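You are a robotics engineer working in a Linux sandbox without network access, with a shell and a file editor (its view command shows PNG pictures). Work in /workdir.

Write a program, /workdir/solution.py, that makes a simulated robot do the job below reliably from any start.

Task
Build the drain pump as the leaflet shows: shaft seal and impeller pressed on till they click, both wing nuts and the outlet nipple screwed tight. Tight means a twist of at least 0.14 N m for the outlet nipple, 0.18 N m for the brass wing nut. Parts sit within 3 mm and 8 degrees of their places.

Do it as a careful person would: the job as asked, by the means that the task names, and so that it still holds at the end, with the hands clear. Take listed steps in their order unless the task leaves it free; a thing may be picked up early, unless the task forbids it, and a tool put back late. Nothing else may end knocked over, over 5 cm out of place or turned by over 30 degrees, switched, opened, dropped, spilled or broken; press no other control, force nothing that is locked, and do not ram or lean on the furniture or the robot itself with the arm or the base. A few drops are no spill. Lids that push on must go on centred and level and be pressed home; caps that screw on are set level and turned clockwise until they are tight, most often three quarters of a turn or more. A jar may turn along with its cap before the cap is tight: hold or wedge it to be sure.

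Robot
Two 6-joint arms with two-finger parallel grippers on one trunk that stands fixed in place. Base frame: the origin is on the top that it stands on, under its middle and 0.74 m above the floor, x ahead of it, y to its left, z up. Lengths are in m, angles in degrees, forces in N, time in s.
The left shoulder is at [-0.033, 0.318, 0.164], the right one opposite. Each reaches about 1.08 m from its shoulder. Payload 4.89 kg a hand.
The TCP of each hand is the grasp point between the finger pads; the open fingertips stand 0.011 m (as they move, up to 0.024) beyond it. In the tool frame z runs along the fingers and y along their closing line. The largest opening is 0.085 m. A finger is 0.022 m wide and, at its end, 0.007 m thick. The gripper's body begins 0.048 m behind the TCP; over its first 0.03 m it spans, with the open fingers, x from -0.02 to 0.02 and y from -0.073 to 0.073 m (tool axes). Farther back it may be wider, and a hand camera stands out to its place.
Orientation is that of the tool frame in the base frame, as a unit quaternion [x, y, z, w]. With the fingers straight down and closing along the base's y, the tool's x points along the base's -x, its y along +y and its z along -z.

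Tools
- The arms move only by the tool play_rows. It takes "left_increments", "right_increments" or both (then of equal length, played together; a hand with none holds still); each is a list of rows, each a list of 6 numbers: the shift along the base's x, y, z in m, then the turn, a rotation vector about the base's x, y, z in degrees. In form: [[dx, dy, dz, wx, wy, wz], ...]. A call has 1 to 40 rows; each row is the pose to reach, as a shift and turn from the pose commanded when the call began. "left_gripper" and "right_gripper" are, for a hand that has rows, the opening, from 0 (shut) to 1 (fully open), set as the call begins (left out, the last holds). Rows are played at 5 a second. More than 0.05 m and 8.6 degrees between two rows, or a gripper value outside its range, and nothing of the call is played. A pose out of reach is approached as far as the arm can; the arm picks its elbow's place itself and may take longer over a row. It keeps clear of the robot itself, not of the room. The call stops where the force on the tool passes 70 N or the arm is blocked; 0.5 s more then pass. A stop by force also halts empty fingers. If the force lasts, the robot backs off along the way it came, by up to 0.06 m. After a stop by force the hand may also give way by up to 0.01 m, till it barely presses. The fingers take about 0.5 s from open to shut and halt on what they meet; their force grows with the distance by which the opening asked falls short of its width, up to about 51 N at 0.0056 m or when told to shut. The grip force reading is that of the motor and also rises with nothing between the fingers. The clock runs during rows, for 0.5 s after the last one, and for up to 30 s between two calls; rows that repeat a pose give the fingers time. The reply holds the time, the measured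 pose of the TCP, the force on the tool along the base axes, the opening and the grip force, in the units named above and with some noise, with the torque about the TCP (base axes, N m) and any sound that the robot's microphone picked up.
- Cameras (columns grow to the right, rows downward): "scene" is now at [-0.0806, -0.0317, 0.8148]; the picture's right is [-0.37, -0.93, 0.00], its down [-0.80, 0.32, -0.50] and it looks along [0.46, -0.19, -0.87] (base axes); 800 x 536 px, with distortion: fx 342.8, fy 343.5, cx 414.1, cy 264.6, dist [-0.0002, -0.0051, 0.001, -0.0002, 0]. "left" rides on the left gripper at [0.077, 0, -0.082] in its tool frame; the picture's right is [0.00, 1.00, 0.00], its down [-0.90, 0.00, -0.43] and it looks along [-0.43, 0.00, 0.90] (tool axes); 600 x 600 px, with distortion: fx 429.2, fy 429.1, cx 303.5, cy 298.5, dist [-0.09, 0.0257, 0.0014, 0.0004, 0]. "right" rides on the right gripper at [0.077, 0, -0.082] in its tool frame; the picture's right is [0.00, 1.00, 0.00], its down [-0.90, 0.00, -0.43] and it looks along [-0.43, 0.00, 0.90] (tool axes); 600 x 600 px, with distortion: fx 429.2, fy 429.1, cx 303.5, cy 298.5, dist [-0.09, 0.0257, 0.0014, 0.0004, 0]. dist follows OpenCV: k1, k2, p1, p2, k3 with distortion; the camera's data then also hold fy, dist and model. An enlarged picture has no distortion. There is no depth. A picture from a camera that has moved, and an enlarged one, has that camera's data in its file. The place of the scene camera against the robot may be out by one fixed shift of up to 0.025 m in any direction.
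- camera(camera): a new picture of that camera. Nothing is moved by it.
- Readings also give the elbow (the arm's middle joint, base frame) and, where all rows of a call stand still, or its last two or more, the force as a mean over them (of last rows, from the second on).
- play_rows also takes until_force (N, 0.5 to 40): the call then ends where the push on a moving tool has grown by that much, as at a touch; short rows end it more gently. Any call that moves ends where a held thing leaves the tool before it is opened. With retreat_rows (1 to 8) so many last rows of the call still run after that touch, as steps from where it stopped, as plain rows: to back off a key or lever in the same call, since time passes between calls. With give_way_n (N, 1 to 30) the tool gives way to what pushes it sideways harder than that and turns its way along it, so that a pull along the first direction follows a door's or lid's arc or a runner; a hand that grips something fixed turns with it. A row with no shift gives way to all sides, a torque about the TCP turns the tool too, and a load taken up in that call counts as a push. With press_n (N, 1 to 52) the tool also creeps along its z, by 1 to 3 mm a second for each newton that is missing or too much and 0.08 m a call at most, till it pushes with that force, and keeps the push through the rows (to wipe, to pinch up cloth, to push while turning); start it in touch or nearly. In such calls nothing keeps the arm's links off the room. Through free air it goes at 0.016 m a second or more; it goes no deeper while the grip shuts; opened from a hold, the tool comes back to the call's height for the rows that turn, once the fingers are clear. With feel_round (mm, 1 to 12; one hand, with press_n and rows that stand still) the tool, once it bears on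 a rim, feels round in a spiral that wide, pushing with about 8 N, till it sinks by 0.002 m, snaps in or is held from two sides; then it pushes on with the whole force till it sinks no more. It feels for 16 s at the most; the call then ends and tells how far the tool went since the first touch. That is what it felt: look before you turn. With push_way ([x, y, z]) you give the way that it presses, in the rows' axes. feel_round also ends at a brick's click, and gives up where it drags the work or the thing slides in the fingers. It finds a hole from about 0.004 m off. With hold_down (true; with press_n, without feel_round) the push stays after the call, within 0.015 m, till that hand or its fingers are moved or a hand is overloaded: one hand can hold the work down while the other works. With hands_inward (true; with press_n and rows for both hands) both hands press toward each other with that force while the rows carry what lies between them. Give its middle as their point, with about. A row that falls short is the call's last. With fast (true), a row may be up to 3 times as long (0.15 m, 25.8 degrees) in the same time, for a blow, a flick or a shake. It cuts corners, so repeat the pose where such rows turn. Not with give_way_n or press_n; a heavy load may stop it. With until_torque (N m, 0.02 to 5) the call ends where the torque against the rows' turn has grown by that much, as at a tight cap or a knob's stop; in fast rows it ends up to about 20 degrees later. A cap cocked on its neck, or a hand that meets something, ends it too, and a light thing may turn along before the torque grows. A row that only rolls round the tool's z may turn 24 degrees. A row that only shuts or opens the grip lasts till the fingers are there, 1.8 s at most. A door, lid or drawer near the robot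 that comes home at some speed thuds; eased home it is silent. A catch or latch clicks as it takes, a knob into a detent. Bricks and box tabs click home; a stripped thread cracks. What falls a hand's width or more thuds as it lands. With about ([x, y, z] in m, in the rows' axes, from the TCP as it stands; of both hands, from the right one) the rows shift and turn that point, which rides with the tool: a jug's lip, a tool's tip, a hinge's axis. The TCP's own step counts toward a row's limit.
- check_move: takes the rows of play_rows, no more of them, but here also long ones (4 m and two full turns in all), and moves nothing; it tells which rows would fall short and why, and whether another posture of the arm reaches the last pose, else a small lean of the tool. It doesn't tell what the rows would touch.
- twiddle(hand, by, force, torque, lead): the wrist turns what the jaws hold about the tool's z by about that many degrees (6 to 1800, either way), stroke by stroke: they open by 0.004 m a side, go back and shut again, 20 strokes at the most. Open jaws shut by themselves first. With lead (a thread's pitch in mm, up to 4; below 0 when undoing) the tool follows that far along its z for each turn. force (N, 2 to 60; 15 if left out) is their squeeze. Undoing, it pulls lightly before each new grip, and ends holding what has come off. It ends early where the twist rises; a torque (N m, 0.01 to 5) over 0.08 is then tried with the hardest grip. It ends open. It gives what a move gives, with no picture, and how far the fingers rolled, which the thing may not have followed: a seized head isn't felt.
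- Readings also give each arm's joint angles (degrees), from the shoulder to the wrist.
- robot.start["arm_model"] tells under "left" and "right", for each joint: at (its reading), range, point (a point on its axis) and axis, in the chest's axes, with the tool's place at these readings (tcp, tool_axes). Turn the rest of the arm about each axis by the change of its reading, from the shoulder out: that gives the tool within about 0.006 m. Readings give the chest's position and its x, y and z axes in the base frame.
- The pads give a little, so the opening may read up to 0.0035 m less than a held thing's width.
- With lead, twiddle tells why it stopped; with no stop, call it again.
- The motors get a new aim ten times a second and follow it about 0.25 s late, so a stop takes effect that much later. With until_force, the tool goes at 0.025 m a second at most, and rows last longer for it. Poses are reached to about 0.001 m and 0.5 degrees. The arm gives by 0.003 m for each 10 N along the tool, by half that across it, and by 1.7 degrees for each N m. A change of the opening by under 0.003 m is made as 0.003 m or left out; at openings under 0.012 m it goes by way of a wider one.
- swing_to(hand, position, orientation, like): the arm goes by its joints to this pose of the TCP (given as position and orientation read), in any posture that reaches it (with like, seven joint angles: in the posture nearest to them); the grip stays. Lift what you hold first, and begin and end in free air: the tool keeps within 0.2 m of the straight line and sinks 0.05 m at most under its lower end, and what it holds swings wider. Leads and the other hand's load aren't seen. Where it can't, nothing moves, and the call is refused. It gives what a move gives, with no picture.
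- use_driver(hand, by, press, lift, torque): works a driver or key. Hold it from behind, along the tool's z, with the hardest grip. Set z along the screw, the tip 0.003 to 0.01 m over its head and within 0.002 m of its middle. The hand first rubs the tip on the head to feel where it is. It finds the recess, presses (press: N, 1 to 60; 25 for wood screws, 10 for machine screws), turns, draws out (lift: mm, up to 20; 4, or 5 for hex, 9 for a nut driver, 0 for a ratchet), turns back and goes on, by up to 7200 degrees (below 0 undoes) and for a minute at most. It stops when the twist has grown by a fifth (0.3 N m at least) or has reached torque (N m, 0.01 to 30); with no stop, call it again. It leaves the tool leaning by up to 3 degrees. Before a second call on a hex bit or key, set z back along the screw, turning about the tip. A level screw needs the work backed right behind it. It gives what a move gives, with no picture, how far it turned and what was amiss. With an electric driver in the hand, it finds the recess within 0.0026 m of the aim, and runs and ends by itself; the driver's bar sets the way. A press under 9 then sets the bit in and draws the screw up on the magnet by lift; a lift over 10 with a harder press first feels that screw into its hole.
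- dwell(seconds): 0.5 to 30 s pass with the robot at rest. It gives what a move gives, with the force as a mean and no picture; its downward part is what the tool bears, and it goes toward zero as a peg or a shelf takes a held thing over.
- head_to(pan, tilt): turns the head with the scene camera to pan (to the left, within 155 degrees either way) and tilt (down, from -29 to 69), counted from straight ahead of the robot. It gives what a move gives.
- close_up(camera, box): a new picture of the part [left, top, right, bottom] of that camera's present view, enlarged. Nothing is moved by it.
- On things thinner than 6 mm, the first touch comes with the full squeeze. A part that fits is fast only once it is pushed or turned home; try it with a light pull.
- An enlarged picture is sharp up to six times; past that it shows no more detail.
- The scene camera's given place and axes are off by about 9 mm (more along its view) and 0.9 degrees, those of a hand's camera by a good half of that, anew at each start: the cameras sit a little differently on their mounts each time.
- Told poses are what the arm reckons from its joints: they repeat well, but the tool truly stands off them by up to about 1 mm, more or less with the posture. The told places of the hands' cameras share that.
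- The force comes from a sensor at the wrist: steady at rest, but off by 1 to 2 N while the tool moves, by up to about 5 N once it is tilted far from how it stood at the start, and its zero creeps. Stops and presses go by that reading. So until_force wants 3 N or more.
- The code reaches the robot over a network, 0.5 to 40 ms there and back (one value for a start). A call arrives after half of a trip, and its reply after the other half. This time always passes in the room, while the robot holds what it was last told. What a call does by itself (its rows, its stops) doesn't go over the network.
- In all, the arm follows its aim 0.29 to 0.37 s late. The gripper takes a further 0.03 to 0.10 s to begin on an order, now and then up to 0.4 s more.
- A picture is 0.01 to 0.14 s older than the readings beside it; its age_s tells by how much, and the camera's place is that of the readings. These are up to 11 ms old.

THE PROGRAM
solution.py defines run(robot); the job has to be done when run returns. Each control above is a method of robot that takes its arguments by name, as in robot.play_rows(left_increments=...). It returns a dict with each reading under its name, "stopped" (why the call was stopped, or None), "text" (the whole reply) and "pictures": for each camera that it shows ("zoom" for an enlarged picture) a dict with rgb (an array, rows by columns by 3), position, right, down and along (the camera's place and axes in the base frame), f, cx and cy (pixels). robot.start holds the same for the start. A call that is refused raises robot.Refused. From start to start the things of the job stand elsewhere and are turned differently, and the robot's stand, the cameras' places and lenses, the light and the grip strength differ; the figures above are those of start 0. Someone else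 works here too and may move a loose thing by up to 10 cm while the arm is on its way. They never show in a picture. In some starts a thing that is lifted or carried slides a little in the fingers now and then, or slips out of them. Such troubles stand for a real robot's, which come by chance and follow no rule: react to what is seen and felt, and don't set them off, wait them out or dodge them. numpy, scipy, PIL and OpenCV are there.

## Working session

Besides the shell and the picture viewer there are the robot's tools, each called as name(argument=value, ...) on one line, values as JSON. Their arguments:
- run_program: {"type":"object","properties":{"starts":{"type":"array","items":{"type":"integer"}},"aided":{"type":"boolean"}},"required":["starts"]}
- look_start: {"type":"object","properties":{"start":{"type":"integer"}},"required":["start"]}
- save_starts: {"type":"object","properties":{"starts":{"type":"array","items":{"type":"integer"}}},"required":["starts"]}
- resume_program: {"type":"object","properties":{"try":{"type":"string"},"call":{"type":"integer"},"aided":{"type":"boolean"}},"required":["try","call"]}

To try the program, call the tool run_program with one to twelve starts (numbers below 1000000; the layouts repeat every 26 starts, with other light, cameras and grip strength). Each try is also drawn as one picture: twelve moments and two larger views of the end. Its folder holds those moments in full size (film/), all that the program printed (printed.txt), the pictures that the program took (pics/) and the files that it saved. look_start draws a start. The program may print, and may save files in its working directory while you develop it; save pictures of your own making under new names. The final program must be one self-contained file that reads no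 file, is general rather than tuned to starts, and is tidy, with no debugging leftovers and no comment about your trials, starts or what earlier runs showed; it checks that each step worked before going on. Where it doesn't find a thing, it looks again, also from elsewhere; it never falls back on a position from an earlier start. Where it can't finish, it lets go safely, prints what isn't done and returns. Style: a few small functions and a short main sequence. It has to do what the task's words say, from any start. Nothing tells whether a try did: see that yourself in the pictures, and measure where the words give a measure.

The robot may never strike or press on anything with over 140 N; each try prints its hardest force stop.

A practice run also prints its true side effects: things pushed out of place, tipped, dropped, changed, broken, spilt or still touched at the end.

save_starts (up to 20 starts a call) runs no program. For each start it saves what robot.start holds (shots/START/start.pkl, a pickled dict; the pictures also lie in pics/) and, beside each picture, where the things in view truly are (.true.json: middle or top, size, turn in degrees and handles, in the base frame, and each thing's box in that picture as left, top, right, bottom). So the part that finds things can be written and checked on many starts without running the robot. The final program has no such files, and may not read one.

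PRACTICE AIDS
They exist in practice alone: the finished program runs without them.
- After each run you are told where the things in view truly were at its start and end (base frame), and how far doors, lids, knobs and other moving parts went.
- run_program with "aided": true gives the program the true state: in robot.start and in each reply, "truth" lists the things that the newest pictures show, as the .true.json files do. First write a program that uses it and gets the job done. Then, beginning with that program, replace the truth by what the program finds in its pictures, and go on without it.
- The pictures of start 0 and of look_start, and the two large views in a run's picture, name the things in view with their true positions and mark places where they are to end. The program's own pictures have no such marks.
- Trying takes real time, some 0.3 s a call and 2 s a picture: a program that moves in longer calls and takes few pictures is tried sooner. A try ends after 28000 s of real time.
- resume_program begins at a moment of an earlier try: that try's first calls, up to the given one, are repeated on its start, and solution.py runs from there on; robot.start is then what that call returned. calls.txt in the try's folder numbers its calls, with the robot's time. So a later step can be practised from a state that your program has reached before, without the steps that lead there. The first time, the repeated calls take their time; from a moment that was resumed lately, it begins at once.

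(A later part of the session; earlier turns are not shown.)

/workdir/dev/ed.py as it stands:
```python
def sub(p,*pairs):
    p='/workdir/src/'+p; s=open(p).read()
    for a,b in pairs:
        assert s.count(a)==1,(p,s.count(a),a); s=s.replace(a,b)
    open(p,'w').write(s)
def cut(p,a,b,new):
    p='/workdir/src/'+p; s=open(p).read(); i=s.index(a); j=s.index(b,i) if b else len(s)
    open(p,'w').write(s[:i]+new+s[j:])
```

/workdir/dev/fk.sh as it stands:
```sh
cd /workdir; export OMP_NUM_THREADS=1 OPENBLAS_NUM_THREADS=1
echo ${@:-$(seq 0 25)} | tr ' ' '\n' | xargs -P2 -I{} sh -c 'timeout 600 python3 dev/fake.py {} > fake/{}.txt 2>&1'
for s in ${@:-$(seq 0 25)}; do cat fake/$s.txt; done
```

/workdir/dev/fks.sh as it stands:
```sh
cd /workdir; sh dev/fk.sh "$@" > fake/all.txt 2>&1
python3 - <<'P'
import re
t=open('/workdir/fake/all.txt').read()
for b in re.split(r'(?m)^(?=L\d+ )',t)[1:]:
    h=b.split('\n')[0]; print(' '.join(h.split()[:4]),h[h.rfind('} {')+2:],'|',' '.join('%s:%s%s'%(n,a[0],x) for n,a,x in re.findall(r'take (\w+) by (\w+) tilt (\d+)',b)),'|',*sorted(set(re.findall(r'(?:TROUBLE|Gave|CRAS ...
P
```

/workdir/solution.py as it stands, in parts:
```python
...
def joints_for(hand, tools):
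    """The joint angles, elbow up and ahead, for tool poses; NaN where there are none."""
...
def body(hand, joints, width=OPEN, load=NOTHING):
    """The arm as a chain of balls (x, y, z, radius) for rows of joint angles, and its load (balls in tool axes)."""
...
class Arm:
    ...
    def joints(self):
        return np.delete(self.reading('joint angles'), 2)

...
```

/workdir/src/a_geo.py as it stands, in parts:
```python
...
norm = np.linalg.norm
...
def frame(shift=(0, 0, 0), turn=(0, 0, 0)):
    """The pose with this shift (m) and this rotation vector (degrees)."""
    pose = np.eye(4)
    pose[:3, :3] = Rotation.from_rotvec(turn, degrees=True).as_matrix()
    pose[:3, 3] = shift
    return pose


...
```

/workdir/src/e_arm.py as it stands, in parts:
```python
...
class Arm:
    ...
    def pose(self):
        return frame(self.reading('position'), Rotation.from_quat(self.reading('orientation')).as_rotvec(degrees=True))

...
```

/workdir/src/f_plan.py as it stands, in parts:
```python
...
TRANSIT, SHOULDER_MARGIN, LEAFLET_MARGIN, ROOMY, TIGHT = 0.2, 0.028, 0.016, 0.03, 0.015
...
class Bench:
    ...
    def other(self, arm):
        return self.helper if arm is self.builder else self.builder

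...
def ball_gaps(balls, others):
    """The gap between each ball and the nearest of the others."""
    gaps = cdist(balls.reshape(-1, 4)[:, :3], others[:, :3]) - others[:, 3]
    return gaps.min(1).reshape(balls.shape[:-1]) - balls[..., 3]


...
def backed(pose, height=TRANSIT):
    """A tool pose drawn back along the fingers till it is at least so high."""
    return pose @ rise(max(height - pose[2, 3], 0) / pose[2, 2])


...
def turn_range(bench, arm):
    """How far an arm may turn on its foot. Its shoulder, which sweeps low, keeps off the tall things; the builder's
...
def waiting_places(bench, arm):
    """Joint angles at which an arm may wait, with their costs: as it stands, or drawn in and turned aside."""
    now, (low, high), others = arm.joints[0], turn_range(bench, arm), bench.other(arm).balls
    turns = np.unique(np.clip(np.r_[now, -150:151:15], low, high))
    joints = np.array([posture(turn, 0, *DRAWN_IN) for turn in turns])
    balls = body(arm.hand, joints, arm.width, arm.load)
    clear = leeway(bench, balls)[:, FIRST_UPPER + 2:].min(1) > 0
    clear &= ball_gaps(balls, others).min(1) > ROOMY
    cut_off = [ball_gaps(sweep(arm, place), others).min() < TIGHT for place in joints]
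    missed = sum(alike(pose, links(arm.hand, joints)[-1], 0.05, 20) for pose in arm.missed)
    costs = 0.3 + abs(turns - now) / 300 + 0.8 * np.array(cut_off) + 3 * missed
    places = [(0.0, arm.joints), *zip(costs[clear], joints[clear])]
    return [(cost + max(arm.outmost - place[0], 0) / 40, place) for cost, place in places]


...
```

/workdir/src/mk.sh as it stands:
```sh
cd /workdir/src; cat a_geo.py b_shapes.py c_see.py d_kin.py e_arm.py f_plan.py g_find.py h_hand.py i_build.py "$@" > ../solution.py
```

```bash
cd /workdir && cat dev/fake.py
```

```text
"""Kinematic stand-in for the robot, with truth-based perception: tests the planning only."""
import sys,time,pickle,traceback,numpy as np
sys.path.insert(0,'/workdir/dev')
from data import *
from scipy.spatial.transform import Rotation as Rot
MODS='a_geo b_shapes c_see d_kin e_arm f_plan g_find h_hand i_build'.split()
def simulate(s,seed=0,verbose=False):
    g=lib(*MODS); G=type('G',(),g); frame=g['frame']; inv=np.linalg.inv; rng=np.random.default_rng(seed)
    st=pickle.load(open(f'/workdir/shots/{s}/start.pkl','rb'))
    T=[g['Thing'](g['KINDS'][t['name'].split()[-1]],tpose(g,t)) for t in L[s]]
    if not any(t.name=='leaflet' for t in T): T.append(g['Thing'](g['KINDS']['leaflet'],frame((-.174,.079,0),(0,0,85))))
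    for t in T: t.mounted=False
    def room(t,pose):
        B=t.at(pose).balls
        return min([g['ball_gaps'](B,np.c_[g['FEET'],(0,0,0),(.06,.08,.08)]).min()]+[g['thing_gaps'](o,B).min() for o in T if o is not t and not(o.name=='ring' and t.name=='board')])
    log=[]
    class R:
        Refused=type('Refused',(Exception,),{})
        def __init__(r):
            r.start=st; r.q={h:np.delete(np.array(st[h+'_joint angles'],float),2) for h in ('left','right')}
            r.pose={h:frame(st[h+'_position'])@frame(turn=Rot.from_quat(st[h+'_orientation']).as_rotvec(degrees=True)) for h in r.q}
            r.w={h:.085 for h in r.q}; r.held={h:None for h in r.q}; r.t=0; r.pan=0; r.worst={}; r.pics=0; r.fz=0; r.calls=0; r.hs=[]; r.mh=[]; r.step=''; r.turns={h:[999,-999] for h in r.q}
        def reply(r,text=''):
            o={'stopped':None,'text':text,'clock':r.t}
            for h in r.q:
                o.update({h+'_position':r.pose[h][:3,3].round(4),h+'_orientation':Rot.from_matrix(r.pose[h][:3,:3]).as_quat(),h+'_width':r.w[h],h+'_joint angles':np.insert(r.q[h],2,0),
                  h+'_wrist_force':[0,0,r.fz],h+'_ft_torque':[0,0,1.0*(r.held[h] is not None)],h+'_grip_force':0})
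            return o
        def check(r,h):
            o='left' if h=='right' else 'right'; held=r.held[h]
            B=g['body'](h,r.q[h],r.w[h],held[0].at(held[1]).balls if held else g['NOTHING'])[0]
            def note(k,v):
                if v<r.worst.get(k,(9,))[0]: r.worst[k]=(round(float(v),3),r.step,round(r.t))
            note(h+'-arm',g['ball_gaps'](B,g['body'](o,r.q[o],r.w[o])[0]).min()); note(h+'-mast',g['ball_gaps'](B,g['MAST']).min())
            if verbose and g['ball_gaps'](B,g['MAST']).min()<.004: print('MAST',g['ball_gaps'](B,g['MAST']).argmin(),g['ball_gaps'](B,g['MAST']).min().round(3),r.pose[h][:3,3].round(3),[f.name for f in traceback.extract_stack()][-9:-2])
            r.turns[h]=[min(r.turns[h][0],round(r.q[h][0])),max(r.turns[h][1],round(r.q[h][0]))]
            for t in T:
                if any(x and x[0] is t for x in r.held.values()): continue
                gaps=g['thing_gaps'](t,B); near=g['apart'](t.pose,r.pose[h])<(.125 if t.mounted or t.name in('motor','board') else .06) and t.name!='leaflet'
                note(h+'-'+t.name,gaps[6:58 if near else None].min())
                if verbose and gaps[6:58 if near else None].min()<.002: print('HIT',t.name,6+gaps[6:58 if near else None].argmin(),gaps[6:58 if near else None].min().round(3),r.pose[h][:3,3].round(3),[f.name for f in traceback.extract_stack()][-9:-2])
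        def play_rows(r,**k):
            h='left' if 'left_increments' in k else 'right'; rows=np.array(k[h+'_increments']); assert 1<=len(rows)<=40,len(rows); r.calls+=1
            if h+'_gripper' in k:
                w=k[h+'_gripper']*.085
                if r.held[h] and w>r.w[h]+.003:
                    t=r.held[h][0]; r.held[h]=None; t.pose=g['upright'](t.pose)
                    if t.pose[2,3]<.03: t.pose[2,3]=0; log.append('put %s %s by %s'%(t.name,t.pose[:2,3].round(2),h))
                    else:
                        t.mounted=True; t.pose[2,3]={'ring':.0655,'ball':.096,'seal':.071,'impeller':.083,'housing':.0712}.get(t.name,t.pose[2,3])
                if not r.held[h]:
                    r.w[h]=w
                    for t in T:
                        gr=g['THREADS'][t.name].grip if t.mounted and t.name in g['THREADS'] else r.grip[1] if r.grip[0]==t.name else None
                        if gr and w<gr.width*.001:
                            p=(inv(t.pose)@r.pose[h]@frame((0,0,g['fingertips'](gr.width*.001))))[:3,3]*1000
                            if abs(np.hypot(*p[:2])-gr.aside)<7 and abs(p[2]-gr.tips)<(4 if t.name=='motor' else 9) and (not t.mounted or t.name in('nut','nipple')):
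                                r.held[h]=(t,inv(r.pose[h])@t.pose); r.w[h]=gr.width*.001
                                if not t.mounted: log.append('take %s by %s tilt %.0f'%(t.name,h,180-g['lean'](r.pose[h])))
            p0=r.pose[h]; prev=p0; r.fz=-5 if abs(rows[-1][2]-.0025)<1e-6 else r.fz if not rows.any() else 0
            for row in rows:
                p=g['displaced'](p0,row); d=g['difference'](prev,p)
                pure=np.linalg.norm(d[:3])<1e-6 and np.linalg.norm(np.cross(d[3:],p[:3,2]))<.5
                assert np.linalg.norm(d[:3])<=.05 and np.linalg.norm(d[3:])<=(24 if pure else 8.6),('row too long',d)
                q=g['joints_for'](h,p)[0]
                if abs(r.q[h][1]+83)<25 and abs(r.q[h][0])>150: q=r.q[h]
                assert np.isfinite(q).all(),('unreachable',h,r.step,r.q[h].round(),p[:3,3])
                assert abs(q-r.q[h]).max()<30,('jump',h,r.step,q.round(),r.q[h].round())
                r.q[h]=q; r.pose[h]=prev=p; r.t+=.2
                if r.held[h]: r.held[h][0].pose=p@r.held[h][1]
                r.check(h)
                if r.held[h] and r.held[h][0].name=='motor': r.mh.append(r.held[h][0].pose[:3,3].round(3))
                if r.held[h] and not r.held[h][0].mounted and g['apart'](p,next(t for t in T if t.name=='motor').pose)>(-1 if r.held[h][0].name=='motor' else .12): r.hs.append(r.held[h][0].pose[2,3])
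            r.t+=.5
            if seed and r.held[h] and not r.held[h][0].mounted and len(rows)>6 and 'about' not in k and rng.random()<.035:
                t=r.held[h][0]
                for i in range(200):
                    p=frame((*rng.normal(0,.01+.0004*i,2),0))@g['on_table'](t.pose)
                    if room(t,p)>.003: break
                t.pose=p; r.held[h]=None; r.w[h]=getattr(r.bench,'builder' if h=='right' else 'helper').asked; log.append('DROP %s %s'%(t.name,p[:2,3].round(2)))
            elif seed and len(rows)>12 and rng.random()<.025:
                C=[t for t in T if not t.mounted and t.name not in('leaflet','board','ring') and not any(x and x[0] is t for x in r.held.values()) and not(t.name=='motor' and any(x.mounted for x in T))]
                if C:
                    t=C[rng.integers(len(C))]; a=rng.uniform(0,6.3); p=frame(rng.uniform(.03,.1)*np.array([np.cos(a),np.sin(a),0]))@t.pose@g['spin'](rng.uniform(-20,20))
                    if room(t,p)>.01 and min(g['ball_gaps'](t.at(p).balls,g['body'](x,r.q[x],r.w[x])[0]).min() for x in r.q)>.03: t.pose=p; log.append('MOVE %s %s'%(t.name,p[:2,3].round(2)))
            return r.reply('heard: snap' if 'press_n' in k else '')
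        def swing_to(r,hand,position,orientation,like):
            r.q[hand]=np.delete(like,2); r.pose[hand]=g['links'](hand,r.q[hand])[-1][0]; r.t+=4; return r.reply()
        def head_to(r,pan,tilt): r.pan=pan; r.t+=2; return r.reply()
        def close_up(r,camera,box):
            r.pics+=1
            if camera=='scene':
                a,b=np.radians(r.pan),np.radians(69); al=np.array([np.cos(a)*np.cos(b),np.sin(a)*np.cos(b),-np.sin(b)]); ri=np.array([np.sin(a),-np.cos(a),0])
                pos=np.array([-.14,0,.82])+.06*np.array([np.cos(a),np.sin(a),0]); f,cx,cy,W=343,414,265,800
            else:
                P=r.pose[camera]; pos=g['carry'](P,g['CAMERA']); al=P[:3,:3]@g['SIGHT']; ri=P[:3,1]; f,cx,cy,W=429,300,300,600
            k=W/(box[2]-box[0])
            return {'pictures':{'zoom':dict(rgb=np.zeros((int(k*(box[3]-box[1])),W,3),np.uint8),f=f*k,cx=(cx-box[0])*k,cy=(cy-box[1])*k,position=pos,right=ri,down=np.cross(al,ri),along=al)}}
    robot=R(); robot.grip=('',None)
    def close_on(arm,thing,grip,f=g['close_on']):
        robot.grip=(thing.name,grip)
        try: f(arm,thing,grip)
        finally: robot.grip=('',None)
    g['close_on']=close_on
    def visible(view,t):
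        keep=view.screens; view.screens=[x for x in T if x.name=='leaflet' and x is not t]
        v=view.shows(g['carry'](t.pose,t.shape.edges[:,:3])).mean(); view.screens=keep; return v
    def noisy(view,t,kind=None):
        e=.02 if view.tool is None else .004
        if view.tool is None and 'OFF' in __import__('os').environ: return g['Thing'](kind or t.kind,frame((*eval(__import__('os').environ['OFF']),0))@t.pose,score=.7)
        return g['Thing'](kind or t.kind,frame((*rng.normal(0,e,2),0))@t.pose,score=.7)
    g['look_closer']=lambda *a:None
    g['sightings']=lambda view,kind,area,pl:[noisy(view,t,kind) for t in T if t.name==kind.name and not t.mounted and t.pose[2,3]<.03 and visible(view,t)>.75 and (t.pose[:2,3]>area[0]).all() and (t.pose[:2,3]<area[1]).all() and not(view.tool is None and t.name in('nut','seal','ball','board') and rng.random()<.4)]
    g['leaflet_in']=lambda view,guess=None:next((noisy(view,t) for t in T if t.name=='leaflet' and visible(view,t)>.3),None)
    def track(views,thing,reach,turns=(0,),freedom=None,needs=0):
        t=min((t for t in T if t.name==thing.name),key=lambda t:g['apart'](t.pose,thing.pose))
        if t.mounted: return True
        if g['apart'](t.pose,thing.pose)>reach+.004 or max(visible(v,t) for v in views)<.2: log.append('UNSEEN %s %.2f'%(t.name,visible(views[-1],t))); return False
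        thing.pose,thing.doubt=t.pose.copy(),.002; return True
    g['track']=g['locate']=track
    g['align']=lambda views,thing:(log.append('cal on %s %d views, vis %s'%(thing.name,len(views),round(min(visible(v,next(t for t in T if t.name==thing.name)) for v in views),1))),track(views,thing,.05))[1]*1.
    g['measure_hold']=lambda bench,arm:robot.held[arm.hand] is not None
    g['tinted']=lambda *a:True; g['red_on_seat']=lambda b:1.*any(t.name=='ring' and t.mounted for t in T)
    att=g['attempt']
    def attempt(bench,step,*d):
        def wrapped(bench,*d):
            robot.step=step.__name__+str(d[:1] if d and isinstance(d[0],str) else '')
            try: step(bench,*d)
            except g['Trouble'] as e: log.append('TROUBLE %s: %s'%(robot.step,e)); raise
            if step.__name__ in('find_parts','stand_motor'): log.append('%s t=%.0f leaflet off %.0f'%(robot.step,robot.t,1000*g['apart'](bench.named('leaflet')[0].pose,next(t for t in T if t.name=='leaflet').pose)))
        robot.bench=bench
        return att(bench,wrapped,*d)
    g['attempt']=attempt; g['print']=lambda *a:log.append(' '.join(map(str,a))[:110])
    t0=time.process_time()
    try: g['run'](robot)
    except Exception as e: log.append('CRASH '+traceback.format_exc()[-900:])
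    if robot.mh: log.append('MOTOR rows %d high %d max %.2f'%(len(robot.mh),sum(p[2]>.06 for p in robot.mh),max(p[2] for p in robot.mh)))
    m=next(t for t in L[s] if 'motor' in t['name'])['centre']
    print(f'L{seed or s} t={robot.t:.0f} h={np.percentile(robot.hs or [0],[50,90,100]).round(2).tolist()}'.replace(', ','/')+f' cpu={time.process_time()-t0:.0f} motor {m[:2]} r={np.hypot(m[0]-.06,m[1]+.42):.2f} turns {robot.turns}',{k:v for k,v in robot.worst.items() if v[0]<(.02 if 'arm' in k else .004)})
    print('    '+'; '.join(l for l in log if verbose or not (l.startswith('take') and l.endswith('right tilt 0') and 'motor' not in l)),flush=True)
    return g,robot,T
if __name__=='__main__':
    for s in map(int,sys.argv[1:]): simulate(s%26,s if s>25 else 0,'V' in __import__('os').environ)
```

```bash
cd /workdir && python - <<'E'
s=open('dev/fake.py').read()
s=s.replace("""            r.t+=.5
""","""            r.t+=.5
            if abs(r.w[h]-.006)<1e-4 and 'until_force' in k and abs(rows[-1][2])<.002 and np.linalg.norm(rows[-1][:2])>.05:
                t=min((t for t in T if not t.mounted and t.name not in('motor','board','leaflet')),key=lambda t:g['apart'](t.pose,p0))
                t.pose=frame(rows[-1][:3]*(1,1,0)/np.linalg.norm(rows[-1][:2])*.055)@t.pose; log.append('RAKE %s %s'%(t.name,t.pose[:2,3].round(2)))
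""")
open('dev/fake.py','w').write(s)
E
cat dev/fz.py; cp -r src src_bak_080; timeout 560 sh dev/fk.sh $(seq 26 69) > /dev/null; python dev/fz.py 26 70; grep -l RAKE fake/*.txt
```

```text
import re,sys,collections
a,b=map(int,sys.argv[1:3]); n=0; C=collections.Counter()
for s in range(a,b):
    try: t=open(f'/workdir/fake/{s}.txt').read()
    except OSError: continue
    n+=1; h=t.split('\n')[0]; near=h[h.rfind('} {')+2:]
    C.update(set(re.sub(r'motor|seal|impeller|ring|housing|nut|ball|nipple','X',x) for x in re.findall(r'Setback: ([^;]*)',t)))
    if not t.strip(): print(s,'TIMEOUT')
    elif 'CRASH' in t: print(s,'CRASH',re.findall(r'in (\w+)\n',t)[-4:],t.strip().split('\n')[-1][:200])
    elif 'Gave' in t: print(s,re.search('Gave[^.]*',t)[0],near)
    elif near!='{}': print(s,near)
print(n,dict(C))
30 {'right-arm': (-0.01, 'lay_ball', 552)}
36 {'right-arm': (0.016, "start_thread('nut',)", 439)}
51 {'left-arm': (0.012, 'stand_motor', 53)}
63 TIMEOUT
64 TIMEOUT
67 Gave up: neither hand can move the nut {}
44 {'there is no room for the fingers round the X.': 3, 'the X was not where it had been seen.': 29, 'the left arm has no free way.': 1, 'the X slipped from the fingers.': 19, 'neither hand can move the X.': 1}
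```

```bash
cd /workdir && cat fake/30.txt | cut -c1-1800; sh dev/fk.sh 63 64 65 66 67 68 69 > /dev/null; python dev/fz.py 63 70; grep -l RAKE fake/*.txt; cat fake/67.txt | cut -c1-1500
```

```text
L30 t=687 h=[0.02/0.06/0.14] cpu=24 motor [0.216, 0.003] r=0.45 turns {'left': [-75, 27], 'right': [20, 111]} {'right-arm': (-0.01, 'lay_ball', 552)}
    find_parts t=27 leaflet off 35; cal on motor 4 views, vis 1.0; stand_motor t=44 leaflet off 35; take impeller by right tilt 12; put impeller [ 0.2  -0.15] by right; take ring by right tilt 12; put ring [ 0.2  -0.15] by right; take housing by right tilt 12; put housing [ 0.17 -0.18] by right; take nut by right tilt 24; put nut [0.11 0.12] by right; MOVE nipple [0.15 0.19]; DROP ball [0.28 0.03]; TROUBLE lay_ball: the ball slipped from the fingers; Setback: the ball slipped from the fingers.; take ball by right tilt 35; put ball [0.17 0.15] by right; cal on motor 2 views, vis 1.0; UNSEEN nipple 0.81; TROUBLE start_thread('nipple',): the nipple was not where it had been seen; Setback: the nipple was not where it had been seen.; The pump is built.
69 Gave up: there is no room for the fingers round the ball {}
7 {'the X was not where it had been seen.': 6, 'the X slipped from the fingers.': 3, 'there is no room for the fingers round the X.': 3, 'neither hand can move the X.': 1}
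L67 t=661 h=[0.04/0.08/0.22] cpu=21 motor [0.296, -0.278] r=0.28 turns {'left': [-15, 105], 'right': [-41, 90]} {}
    find_parts t=23 leaflet off 2; cal on motor 4 views, vis 1.0; stand_motor t=35 leaflet off 2; take seal by right tilt 35; put seal [ 0.2  -0.15] by right; DROP impeller [ 0.26 -0.02]; TROUBLE lay_on_shaft('impeller',): the impeller slipped from the fingers; Setback: the impeller slipped from the fingers.; TROUBLE lay_on_shaft('impeller',): there is no room for the fingers round the impeller; Setback: there is no room for the fingers round the impeller.; cal on motor 4 views, vis 1.0; take impeller by left tilt 35; put impeller [0.2  0.06] by left; UNSEEN nut 0.00; MOVE nut [ 0.57 -0.68]; UNSEEN nut 0.09; TROUBLE start_thread('nut',): the nut was not where it had been seen; Setback: the nut was not where it had been seen.; take nipple by right tilt 24; put nipple [ 0.35 -0.45] by right; The pump is built.
```

```bash
cd /workdir && cat fake/69.txt | cut -c1-1500; sed -i "s/^            if verbose and g\['ball_gaps'\](B,g\['MAST'\])/            if verbose and g['ball_gaps'](B,g['body'](o,r.q[o],r.w[o])[0]).min()<.012: print('ARM',h,g['ball_gaps'](B,g['body'](o,r.q[o],r.w[o])[0]).argmin(),g['ball_gaps'](B,g['body'](o,r.q[o],r.w[o])[0]).min().round(3),r.q[h].round(),r.q[o].round(),r.pose[h][:3,3].round(3),[f.name for f in traceback.extract_stack()][-10:-2])\n&/" dev/fake.py; V=1 python dev/fake.py 30 | grep ARM | head
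```

```text
L69 t=615 h=[0.03/0.04/0.12] cpu=110 motor [0.256, -0.409] r=0.20 turns {'left': [40, 90], 'right': [-54, 105]} {}
    find_parts t=15 leaflet off 4; cal on motor 4 views, vis 1.0; take motor by left tilt 0; put motor [ 0.35 -0.39] by left; cal on motor 4 views, vis 1.0; stand_motor t=80 leaflet off 4; take impeller by right tilt 24; put impeller [ 0.2  -0.15] by right; DROP nut [ 0.39 -0.5 ]; TROUBLE start_thread('nut',): the nut slipped from the fingers; Setback: the nut slipped from the fingers.; take nut by right tilt 12; put nut [ 0.53 -0.45] by right; DROP ball [ 0.38 -0.34]; TROUBLE lay_ball: the ball slipped from the fingers; Setback: the ball slipped from the fingers.; TROUBLE lay_ball: neither hand can move the ball; Setback: neither hand can move the ball.; TROUBLE lay_ball: neither hand can move the ball; Setback: neither hand can move the ball.; TROUBLE lay_ball: neither hand can move the ball; Setback: neither hand can move the ball.; TROUBLE lay_ball: there is no room for the fingers round the ball; Setback: there is no room for the fingers round the ball.; TROUBLE lay_ball: neither hand can move the ball; Setback: neither hand can move the ball.; TROUBLE lay_ball: neither hand can move the ball; Setback: neither hand can move the ball.; TROUBLE lay_ball: neither hand can move the ball; Setback: neither hand can move the ball.; TROUBLE lay_ball: neither hand can move the ball; Setback: neither hand can move the ball.; TROUBLE lay_ball: neither hand can move the ball; Setback: neither hand can move the ball.; TROUBLE lay_ball: neither hand can move the ball; Setback: neither
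ARM right 45 0.008 [  52.   37.   67.   73.   72. -152.] [ -0. -24.  98.  74.  90.  -0.] [0.272 0.185 0.16 ] ['take', 'look_over', 'go', 'travel', 'go_straight', 'line', 'shift', 'play']
ARM right 41 -0.003 [  51.   38.   62.   70.   72. -153.] [ -0. -24.  98.  74.  90.  -0.] [0.285 0.19  0.18 ] ['take', 'look_over', 'go', 'travel', 'go_straight', 'line', 'shift', 'play']
ARM right 41 -0.01 [  51.   39.   57.   66.   73. -153.] [ -0. -24.  98.  74.  90.  -0.] [0.298 0.194 0.2  ] ['take', 'look_over', 'go', 'travel', 'go_straight', 'line', 'shift', 'play']
ARM right 41 -0.01 [  51.   39.   57.   66.   73. -153.] [ -0. -24.  98.  74.  90.  -0.] [0.298 0.194 0.2  ] ['take', 'look_over', 'go', 'travel', 'go_straight', 'line', 'shift', 'play']
ARM right 41 0.003 [  50.   37.   60.   70.   74. -147.] [ -0. -24.  98.  74.  90.  -0.] [0.315 0.188 0.199] ['lay_ball', 'fetch', 'take', 'look_over', 'go', 'travel', 'follow', 'play']
```

```bash
cd /workdir && cat > /tmp/e5.py <<'E'
import sys; sys.path.insert(0,'/workdir/dev')
from ed import sub
sub('f_plan.py',
('''    now, (low, high), others = arm.joints[0], turn_range(bench, arm), bench.other(arm).balls
''','''    now, (low, high), other = arm.joints[0], turn_range(bench, arm), bench.other(arm)
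    others, way_out = other.balls, body(other.hand, joints_for(other.hand, backed(other.pose)))[0]
'''),
('''    costs = 0.3 + abs(turns - now) / 300 + 0.8 * np.array(cut_off) + 3 * missed
''','''    blocking = ball_gaps(balls, way_out).min(1) < ROOMY
    costs = 0.3 + abs(turns - now) / 300 + 0.8 * np.array(cut_off) + 2 * blocking + 3 * missed
'''))
E
python /tmp/e5.py; sh src/mk.sh; awk 'length>120' solution.py; sh dev/fk.sh 30 36 51 >/dev/null; python dev/fz.py 30 52;  sh dev/fks.sh > /tmp/fks_after2.txt 2>&1; diff <(sed 's/cpu=[0-9]*//' /tmp/fks_after.txt) <(sed 's/cpu=[0-9]*//' /tmp/fks_after2.txt)
```

```text
51 {'left-arm': (0.012, 'stand_motor', 53)}
22 {'the X was not where it had been seen.': 15, 'the X slipped from the fingers.': 10, 'there is no room for the fingers round the X.': 1}
```

```bash
cd /workdir && rm -rf src_bak_080 && cp -r src src_bak_080 && grep -c "pickle\|RESUME" solution.py
```

```text
0
```

run_program(starts=[186,218,146,143,126,127,130,131,136,137,139,144])

```text
start 186: the program ran to its end; ended at 1085 s after 717 calls; force stops 0; side effects: none; picture: runs/080_start186/film.png
truly, at the start (base frame, m): drain pump motor middle [0.216, 0.003, 0.056], turned 109.0 degrees; sealing ring middle [-0.047, -0.217, 0.022], turned 86.0 degrees; pump housing middle [0.008, 0.147, 0.029], turned -113.0 degrees; check ball middle [0.139, -0.119, 0.008], turned -85.0 degrees; shaft seal middle [0.132, 0.116, 0.006], turned 4.0 degrees; impeller middle [0.078, -0.182, 0.007], turned 168.0 degrees; brass wing nut middle [0.03, 0.284, 0.009], turned -79.0 degrees; brass wing nut middle [0.194, 0.14, 0.009], turned 52.0 degrees; outlet nipple middle [0.126, 0.213, 0.02], turned 129.0 degrees
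truly, at the end (base frame, m): drain pump motor middle [0.216, 0.004, 0.056], turned 106.0 degrees; sealing ring middle [0.216, 0.004, 0.068], turned -43.0 degrees; pump housing middle [0.237, 0.01, 0.1], turned 106.0 degrees; check ball middle [0.27, 0.02, 0.103], turned -28.0 degrees; impeller middle [0.216, 0.004, 0.091], turned 156.0 degrees; brass wing nut middle [0.202, 0.054, 0.112], turned 12.0 degrees; brass wing nut middle [0.231, -0.046, 0.112], turned -164.0 degrees; outlet nipple middle [0.27, 0.02, 0.123], turned -70.0 degrees
Setback: there is no room for the fingers round the ring.
Setback: the ring was not under the hand.
Setback: the ring was not where it had been seen.
Setback: the housing slipped from the fingers.
The pump is built.

start 218: the program ran to its end; ended at 1969 s after 920 calls; force stops 1, the hardest at 70 N; side effects: none; picture: runs/080_start218/film.png
truly, at the start (base frame, m): drain pump motor middle [0.197, 0.079, 0.056], turned -93.0 degrees; sealing ring middle [-0.034, -0.263, 0.022], turned 53.0 degrees; pump housing middle [0.167, 0.303, 0.029], turned -104.0 degrees; check ball middle [0.105, -0.037, 0.008], turned -38.0 degrees; shaft seal middle [0.273, -0.132, 0.006], turned 167.0 degrees; impeller middle [0.174, -0.097, 0.007], turned 59.0 degrees; brass wing nut middle [0.044, 0.282, 0.009], turned 162.0 degrees; outlet nipple middle [0.067, 0.127, 0.02], turned -49.0 degrees
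truly, at the end (base frame, m): drain pump motor middle [0.197, 0.079, 0.056], turned -93.0 degrees; sealing ring middle [0.161, -0.12, 0.029], turned -107.0 degrees; pump housing middle [0.167, 0.303, 0.029], turned -104.0 degrees; check ball middle [0.105, -0.037, 0.008], turned -38.0 degrees; shaft seal middle [0.197, 0.079, 0.077], turned -179.0 degrees; impeller middle [0.197, 0.079, 0.091], turned 137.0 degrees; brass wing nut middle [0.096, 0.016, 0.009], turned 97.0 degrees; brass wing nut middle [0.044, 0.282, 0.009], turned 162.0 degrees; outlet nipple middle [0.067, 0.127, 0.02], turned -49.0 degrees; small parts board middle [0.005, -0.228, 0.01], turned 57.0 degrees
Setback: the seal was not under the hand.
Setback: the seal was not where it had been seen.
Setback: the ring slipped from the fingers.
Setback: the fingers missed the ring.
Setback: the ring was not where it had been seen.
Setback: the fingers met something at the ring.
Setback: the ring slipped from the fingers.
Setback: found no ring.
Setback: found no ring.
Setback: found no ring.
Setback: found no ring.
Setback: the right arm has no free way.
Setback: found no ring.
Setback: found no ring.
Gave up: found no ring. Not done: lay the ring round the boss; put the housing on; start the first wing nut; run the first wing nut down; start the second wing nut; run the second wing nut down; tighten the wing nuts; put the ball in; start the nipple; run the nipple down; tighten the nipple.

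start 146: the program ran to its end; ended at 1000 s after 661 calls; force stops 0; side effects: none; picture: runs/080_start146/film.png
truly, at the start (base frame, m): drain pump motor middle [0.379, -0.539, 0.056], turned 49.0 degrees; sealing ring middle [0.133, -0.097, 0.022], turned -20.0 degrees; pump housing middle [0.579, -0.574, 0.029], turned 159.0 degrees; check ball middle [0.268, -0.226, 0.008], turned 101.0 degrees; shaft seal middle [0.282, -0.384, 0.006], turned 59.0 degrees; impeller middle [0.056, -0.296, 0.007], turned -48.0 degrees; brass wing nut middle [0.275, -0.283, 0.009], turned -99.0 degrees; brass wing nut middle [0.379, -0.328, 0.009], turned -25.0 degrees; outlet nipple middle [0.668, -0.425, 0.02], turned 2.0 degrees; leaflet middle [0.517, -0.148, 0.133], turned -40.0 degrees
truly, at the end (base frame, m): drain pump motor middle [0.379, -0.542, 0.056], turned 48.0 degrees; sealing ring middle [0.379, -0.542, 0.068], turned -41.0 degrees; pump housing middle [0.395, -0.556, 0.1], turned 48.0 degrees; check ball middle [0.421, -0.58, 0.103], turned 95.0 degrees; impeller middle [0.379, -0.542, 0.091], turned -42.0 degrees; brass wing nut middle [0.414, -0.504, 0.112], turned 98.0 degrees; brass wing nut middle [0.344, -0.581, 0.112], turned 97.0 degrees; outlet nipple middle [0.42, -0.579, 0.123], turned 18.0 degrees
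Setback: there is no room for the fingers round the impeller.
Setback: the nut slipped from the fingers.
The pump is built.

start 143: the program ran to its end; ended at 1056 s after 675 calls; force stops 0; side effects: none; picture: runs/080_start143/film.png
truly, at the start (base frame, m): drain pump motor middle [0.225, -0.172, 0.056], turned -34.0 degrees; sealing ring middle [0.06, 0.137, 0.022], turned -69.0 degrees; pump housing middle [0.587, -0.354, 0.029], turned -31.0 degrees; check ball middle [0.136, -0.292, 0.008], turned 30.0 degrees; shaft seal middle [0.089, -0.142, 0.006], turned -89.0 degrees; impeller middle [0.162, -0.043, 0.007], turned 38.0 degrees; brass wing nut middle [0.106, -0.249, 0.009], turned -111.0 degrees; brass wing nut middle [0.433, -0.399, 0.009], turned -98.0 degrees; leaflet middle [0.408, -0.031, 0.133], turned -48.0 degrees
truly, at the end (base frame, m): drain pump motor middle [0.225, -0.171, 0.056], turned -34.0 degrees; sealing ring middle [0.225, -0.17, 0.068], turned -145.0 degrees; pump housing middle [0.213, -0.189, 0.1], turned -33.0 degrees; impeller middle [0.225, -0.171, 0.091], turned 78.0 degrees; brass wing nut middle [0.268, -0.2, 0.112], turned 143.0 degrees; brass wing nut middle [0.182, -0.142, 0.112], turned 163.0 degrees; outlet nipple middle [0.194, -0.218, 0.123], turned 41.0 degrees; leaflet middle [0.408, -0.031, 0.133], turned -48.0 degrees; small parts board middle [0.071, 0.109, 0.01], turned -69.0 degrees
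Setback: the nut was not under the hand.
Setback: the nut was not where it had been seen.
Setback: there is no room for the fingers round the ball.
The pump is built.

start 126: the program ran to its end; ended at 964 s after 601 calls; force stops 0; side effects: none; picture: runs/080_start126/film.png
truly, at the start (base frame, m): drain pump motor middle [0.319, -0.353, 0.056], turned -163.0 degrees; sealing ring middle [0.163, -0.086, 0.022], turned -60.0 degrees; pump housing middle [0.62, -0.543, 0.029], turned 1.0 degrees; check ball middle [0.289, -0.204, 0.008], turned -163.0 degrees; shaft seal middle [0.049, -0.163, 0.006], turned -27.0 degrees; impeller middle [0.127, -0.226, 0.007], turned -80.0 degrees; brass wing nut middle [0.474, -0.733, 0.009], turned 33.0 degrees; brass wing nut middle [0.661, -0.669, 0.009], turned -141.0 degrees; outlet nipple middle [0.47, -0.487, 0.02], turned 79.0 degrees; leaflet middle [0.508, -0.168, 0.133], turned -43.0 degrees; small parts board middle [0.178, -0.112, 0.01], turned -60.0 degrees
truly, at the end (base frame, m): drain pump motor middle [0.321, -0.354, 0.056], turned -165.0 degrees; sealing ring middle [0.321, -0.355, 0.068], turned -99.0 degrees; pump housing middle [0.316, -0.334, 0.1], turned -165.0 degrees; check ball middle [0.306, -0.301, 0.103], turned 172.0 degrees; impeller middle [0.321, -0.354, 0.091], turned 125.0 degrees; brass wing nut middle [0.371, -0.341, 0.112], turned -43.0 degrees; brass wing nut middle [0.271, -0.367, 0.112], turned 121.0 degrees; outlet nipple middle [0.307, -0.301, 0.123], turned 136.0 degrees; leaflet middle [0.508, -0.168, 0.133], turned -43.0 degrees; small parts board middle [0.178, -0.112, 0.01], turned -60.0 degrees
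The pump is built.

start 127: the program ran to its end; ended at 2020 s after 1132 calls; force stops 7, the hardest at 82 N; side effects: none; picture: runs/080_start127/film.png
truly, at the start (base frame, m): drain pump motor middle [0.354, -0.29, 0.056], turned 106.0 degrees; sealing ring middle [0.171, -0.136, 0.022], turned -35.0 degrees; pump housing middle [0.452, -0.499, 0.029], turned -48.0 degrees; check ball middle [0.235, -0.133, 0.017], turned 40.0 degrees; shaft seal middle [0.268, -0.37, 0.006], turned -142.0 degrees; brass wing nut middle [0.525, -0.704, 0.009], turned 150.0 degrees; brass wing nut middle [0.597, -0.641, 0.009], turned 30.0 degrees; outlet nipple middle [0.452, -0.644, 0.02], turned -49.0 degrees; leaflet middle [0.503, -0.102, 0.133], turned -42.0 degrees; small parts board middle [0.195, -0.154, 0.01], turned -35.0 degrees
truly, at the end (base frame, m): drain pump motor middle [0.353, -0.291, 0.056], turned 106.0 degrees; sealing ring middle [0.354, -0.292, 0.068], turned 18.0 degrees; pump housing middle [0.373, -0.285, 0.1], turned 106.0 degrees; check ball middle [0.292, -0.051, 0.008], turned 39.0 degrees; brass wing nut middle [0.368, -0.341, 0.112], turned 138.0 degrees; outlet nipple middle [0.452, -0.644, 0.02], turned -49.0 degrees; folded green shorts middle [-0.277, 0.287, 0.008], turned -46.0 degrees; small parts board middle [0.443, -0.238, 0.014], turned -47.0 degrees
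Setback: the impeller was not under the hand.
Setback: the impeller was not where it had been seen.
Setback: the impeller slipped from the fingers.
Setback: the nut slipped from the fingers.
Setback: the nut slipped from the fingers.
Setback: the ball was not where it had been seen.
Setback: the ball was not where it had been seen.
Setback: the right arm was held up on its way.
Setback: the ball slipped from the fingers.
Setback: the fingers met something at the ball.
Setback: the fingers met something at the ball.
Setback: the fingers met something at the ball.
Setback: the fingers met something at the ball.
Setback: the fingers met something at the ball.
Setback: the fingers met something at the ball.
Setback: the ball was not where it had been seen.
Setback: found no ball.
Gave up: found no ball. Not done: put the ball in; start the nipple; run the nipple down; tighten the nipple.

start 130: the program ran to its end; ended at 991 s after 612 calls; force stops 0; side effects: none; picture: runs/080_start130/film.png
truly, at the start (base frame, m): drain pump motor middle [0.347, -0.405, 0.056], turned 48.0 degrees; sealing ring middle [0.135, -0.104, 0.022], turned -50.0 degrees; pump housing middle [0.654, -0.367, 0.029], turned 154.0 degrees; check ball middle [0.304, -0.151, 0.008], turned -94.0 degrees; shaft seal middle [0.081, -0.051, 0.006], turned 116.0 degrees; impeller middle [0.126, -0.32, 0.007], turned -23.0 degrees; brass wing nut middle [0.522, -0.42, 0.009], turned 57.0 degrees; brass wing nut middle [0.478, -0.576, 0.009], turned 113.0 degrees; outlet nipple middle [0.273, -0.267, 0.02], turned -44.0 degrees; leaflet middle [0.411, -0.037, 0.133], turned -43.0 degrees
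truly, at the end (base frame, m): drain pump motor middle [0.347, -0.406, 0.056], turned 48.0 degrees; sealing ring middle [0.347, -0.407, 0.069], turned 128.0 degrees; pump housing middle [0.363, -0.42, 0.1], turned 48.0 degrees; check ball middle [0.389, -0.444, 0.103], turned -137.0 degrees; impeller middle [0.347, -0.406, 0.091], turned 98.0 degrees; brass wing nut middle [0.312, -0.445, 0.112], turned 124.0 degrees; brass wing nut middle [0.382, -0.368, 0.112], turned -40.0 degrees; outlet nipple middle [0.388, -0.444, 0.123], turned -37.0 degrees; folded green shorts middle [-0.347, 0.358, 0.008], turned -46.0 degrees
The pump is built.

start 131: the program ran to its end; ended at 940 s after 605 calls; force stops 0; side effects: none; picture: runs/080_start131/film.png
truly, at the start (base frame, m): drain pump motor middle [0.337, -0.413, 0.056], turned 113.0 degrees; sealing ring middle [0.08, -0.119, 0.022], turned -26.0 degrees; pump housing middle [0.659, -0.447, 0.029], turned 126.0 degrees; check ball middle [0.164, 0.02, 0.008], turned -65.0 degrees; shaft seal middle [0.333, -0.198, 0.006], turned 156.0 degrees; impeller middle [0.163, -0.252, 0.007], turned 117.0 degrees; brass wing nut middle [0.406, -0.61, 0.009], turned -123.0 degrees; brass wing nut middle [0.471, -0.57, 0.009], turned -33.0 degrees; outlet nipple middle [0.256, -0.313, 0.02], turned -124.0 degrees; leaflet middle [0.477, -0.11, 0.133], turned -44.0 degrees; small parts board middle [0.107, -0.132, 0.01], turned -26.0 degrees
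truly, at the end (base frame, m): drain pump motor middle [0.34, -0.411, 0.056], turned 114.0 degrees; pump housing middle [0.359, -0.403, 0.1], turned 114.0 degrees; check ball middle [0.391, -0.389, 0.103], turned -131.0 degrees; shaft seal middle [0.34, -0.411, 0.077], turned 132.0 degrees; impeller middle [0.34, -0.411, 0.091], turned 113.0 degrees; brass wing nut middle [0.319, -0.364, 0.112], turned 116.0 degrees; brass wing nut middle [0.361, -0.459, 0.112], turned 110.0 degrees; outlet nipple middle [0.391, -0.389, 0.123], turned -10.0 degrees; leaflet middle [0.477, -0.11, 0.133], turned -44.0 degrees
The pump is built.

start 136: the program ran to its end; ended at 997 s after 626 calls; force stops 0; side effects: none; picture: runs/080_start136/film.png
truly, at the start (base frame, m): drain pump motor middle [0.298, -0.252, 0.056], turned 129.0 degrees; sealing ring middle [0.151, -0.085, 0.022], turned -45.0 degrees; pump housing middle [0.711, -0.508, 0.029], turned -88.0 degrees; check ball middle [0.247, -0.077, 0.008], turned -33.0 degrees; shaft seal middle [0.202, 0.013, 0.006], turned -78.0 degrees; impeller middle [0.001, -0.205, 0.007], turned -4.0 degrees; brass wing nut middle [0.487, -0.549, 0.009], turned 145.0 degrees; brass wing nut middle [0.528, -0.389, 0.009], turned -164.0 degrees; outlet nipple middle [0.339, -0.408, 0.02], turned -74.0 degrees; leaflet middle [0.456, -0.09, 0.133], turned -42.0 degrees; small parts board middle [0.172, -0.106, 0.01], turned -45.0 degrees
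truly, at the end (base frame, m): drain pump motor middle [0.3, -0.252, 0.056], turned 129.0 degrees; sealing ring middle [0.301, -0.252, 0.068], turned -152.0 degrees; pump housing middle [0.317, -0.239, 0.1], turned 129.0 degrees; check ball middle [0.344, -0.217, 0.103], turned -16.0 degrees; impeller middle [0.3, -0.252, 0.091], turned 179.0 degrees; brass wing nut middle [0.267, -0.212, 0.112], turned -20.0 degrees; brass wing nut middle [0.333, -0.293, 0.112], turned -35.0 degrees; outlet nipple middle [0.344, -0.217, 0.123], turned 159.0 degrees; leaflet middle [0.456, -0.09, 0.133], turned -42.0 degrees; small parts board middle [0.172, -0.106, 0.01], turned -45.0 degrees
Setback: the fingers missed the housing.
Setback: the housing was not where it had been seen.
The pump is built.

start 137: the program ran to its end; ended at 910 s after 571 calls; force stops 0; side effects: none; picture: runs/080_start137/film.png
truly, at the start (base frame, m): drain pump motor middle [0.347, -0.416, 0.056], turned 39.0 degrees; sealing ring middle [0.101, -0.072, 0.022], turned -54.0 degrees; pump housing middle [0.517, -0.526, 0.029], turned -18.0 degrees; check ball middle [0.221, -0.182, 0.008], turned 40.0 degrees; shaft seal middle [0.182, 0.022, 0.006], turned -175.0 degrees; impeller middle [0.324, -0.279, 0.007], turned 58.0 degrees; brass wing nut middle [0.473, -0.371, 0.009], turned 158.0 degrees; brass wing nut middle [0.405, -0.65, 0.009], turned 130.0 degrees; outlet nipple middle [0.373, -0.572, 0.02], turned -144.0 degrees; leaflet middle [0.478, -0.133, 0.133], turned -41.0 degrees
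truly, at the end (base frame, m): drain pump motor middle [0.349, -0.418, 0.056], turned 39.0 degrees; sealing ring middle [0.349, -0.418, 0.068], turned 119.0 degrees; pump housing middle [0.361, -0.434, 0.1], turned 39.0 degrees; check ball middle [0.383, -0.46, 0.103], turned -130.0 degrees; impeller middle [0.349, -0.418, 0.091], turned 49.0 degrees; brass wing nut middle [0.308, -0.45, 0.112], turned -77.0 degrees; brass wing nut middle [0.389, -0.385, 0.112], turned -58.0 degrees; outlet nipple middle [0.383, -0.461, 0.123], turned 26.0 degrees; leaflet middle [0.478, -0.133, 0.133], turned -41.0 degrees
The pump is built.

start 139: the program ran to its end; ended at 980 s after 653 calls; force stops 0; side effects: none; picture: runs/080_start139/film.png
truly, at the start (base frame, m): drain pump motor middle [0.327, -0.36, 0.056], turned 132.0 degrees; sealing ring middle [0.132, -0.04, 0.022], turned -19.0 degrees; pump housing middle [0.71, -0.49, 0.029], turned 93.0 degrees; check ball middle [0.049, -0.068, 0.008], turned -82.0 degrees; shaft seal middle [0.287, -0.169, 0.006], turned 108.0 degrees; impeller middle [0.258, -0.231, 0.007], turned 89.0 degrees; brass wing nut middle [0.483, -0.417, 0.009], turned -117.0 degrees; brass wing nut middle [0.544, -0.496, 0.009], turned 58.0 degrees; outlet nipple middle [0.456, -0.352, 0.02], turned -52.0 degrees; leaflet middle [0.516, -0.179, 0.133], turned -47.0 degrees; small parts board middle [0.16, -0.05, 0.01], turned -19.0 degrees
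truly, at the end (base frame, m): drain pump motor middle [0.324, -0.363, 0.056], turned 129.0 degrees; sealing ring middle [0.324, -0.363, 0.068], turned 35.0 degrees; pump housing middle [0.34, -0.35, 0.1], turned 129.0 degrees; check ball middle [0.366, -0.329, 0.103], turned -164.0 degrees; shaft seal middle [0.324, -0.363, 0.077], turned 50.0 degrees; impeller middle [0.324, -0.363, 0.091], turned 120.0 degrees; brass wing nut middle [0.357, -0.404, 0.112], turned 40.0 degrees; brass wing nut middle [0.291, -0.323, 0.112], turned -141.0 degrees; outlet nipple middle [0.367, -0.328, 0.123], turned -28.0 degrees; leaflet middle [0.516, -0.179, 0.133], turned -47.0 degrees
The pump is built.

start 144: the program ran to its end; ended at 980 s after 648 calls; force stops 0; side effects: none; picture: runs/080_start144/film.png
truly, at the start (base frame, m): drain pump motor middle [0.379, -0.487, 0.056], turned -21.0 degrees; sealing ring middle [0.087, -0.075, 0.022], turned -63.0 degrees; pump housing middle [0.706, -0.511, 0.029], turned 172.0 degrees; shaft seal middle [0.23, -0.141, 0.006], turned 83.0 degrees; impeller middle [0.278, -0.351, 0.007], turned 1.0 degrees; brass wing nut middle [0.336, -0.316, 0.009], turned 177.0 degrees; brass wing nut middle [0.433, -0.71, 0.009], turned 122.0 degrees; outlet nipple middle [0.543, -0.532, 0.02], turned 144.0 degrees; leaflet middle [0.491, -0.152, 0.133], turned -44.0 degrees
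truly, at the end (base frame, m): drain pump motor middle [0.376, -0.492, 0.056], turned -19.0 degrees; sealing ring middle [0.376, -0.491, 0.068], turned 53.0 degrees; pump housing middle [0.37, -0.512, 0.1], turned -19.0 degrees; check ball middle [0.358, -0.546, 0.103], turned -125.0 degrees; shaft seal middle [0.376, -0.492, 0.077], turned -62.0 degrees; impeller middle [0.376, -0.492, 0.091], turned 91.0 degrees; brass wing nut middle [0.327, -0.475, 0.112], turned -115.0 degrees; brass wing nut middle [0.425, -0.509, 0.112], turned -157.0 degrees; outlet nipple middle [0.358, -0.544, 0.123], turned 48.0 degrees
The pump is built.
```

```bash
cd /workdir; ls runs/080_start127 runs/080_start127/pics | head -30; cat dev/pp.py; grep -n -i "stop" runs/080_start127/calls.txt | head -20; tail -3 runs/080_start127/calls.txt
```

```text
runs/080_start127:
calls.txt
film
film.png
pics
printed.txt
solution.py

runs/080_start127/pics:
000_left.json
000_left.png
000_right.json
000_right.png
000_scene.json
000_scene.png
004_zoom.json
004_zoom.png
005_zoom.json
005_zoom.png
007_zoom.json
007_zoom.png
008_zoom.json
008_zoom.png
009_zoom.json
009_zoom.png
011_zoom.json
011_zoom.png
012_zoom.json
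012_zoom.png
016_zoom.json
"""pp.py RUN t0 t1 [cols size]: montage of the pictures taken between two times"""
import sys,glob,json; sys.path.insert(0,'/workdir')
from PIL import Image,ImageDraw
import numpy as np, mont
d='/workdir/runs/'+sys.argv[1]; t0,t1=map(float,sys.argv[2:4])
C=[(int(l.split()[0]),float(l.split()[1])) for l in open(d+'/calls.txt') if 'close_up' in l]
F=sorted(glob.glob(d+'/pics/*_zoom.png'),key=lambda f:int(f.split('/')[-1].split('_')[0]))
ims=[]
for (n,t),f in zip(C[-len(F):],F):
    if t0<=t<=t1:
        j=json.load(open(f[:-3]+'json')); im=Image.open(f).convert('RGB').resize((400,400)); s='#%d t=%.0f %s'%(n,t,np.round(j['position'],3))
        ImageDraw.Draw(im).text((3,3),s,fill=(255,255,0),font_size=18); ims.append(np.array(im)); print(s,f.split('/')[-1][:4],end=' | ')
mont.mont(ims,'/tmp/m.png',int(sys.argv[4]) if sys.argv[4:] else 5,int(sys.argv[5]) if sys.argv[5:] else 300)
1130 2018.2 s play_rows
1131 2019.3 s play_rows
1132 2020.4 s play_rows
```

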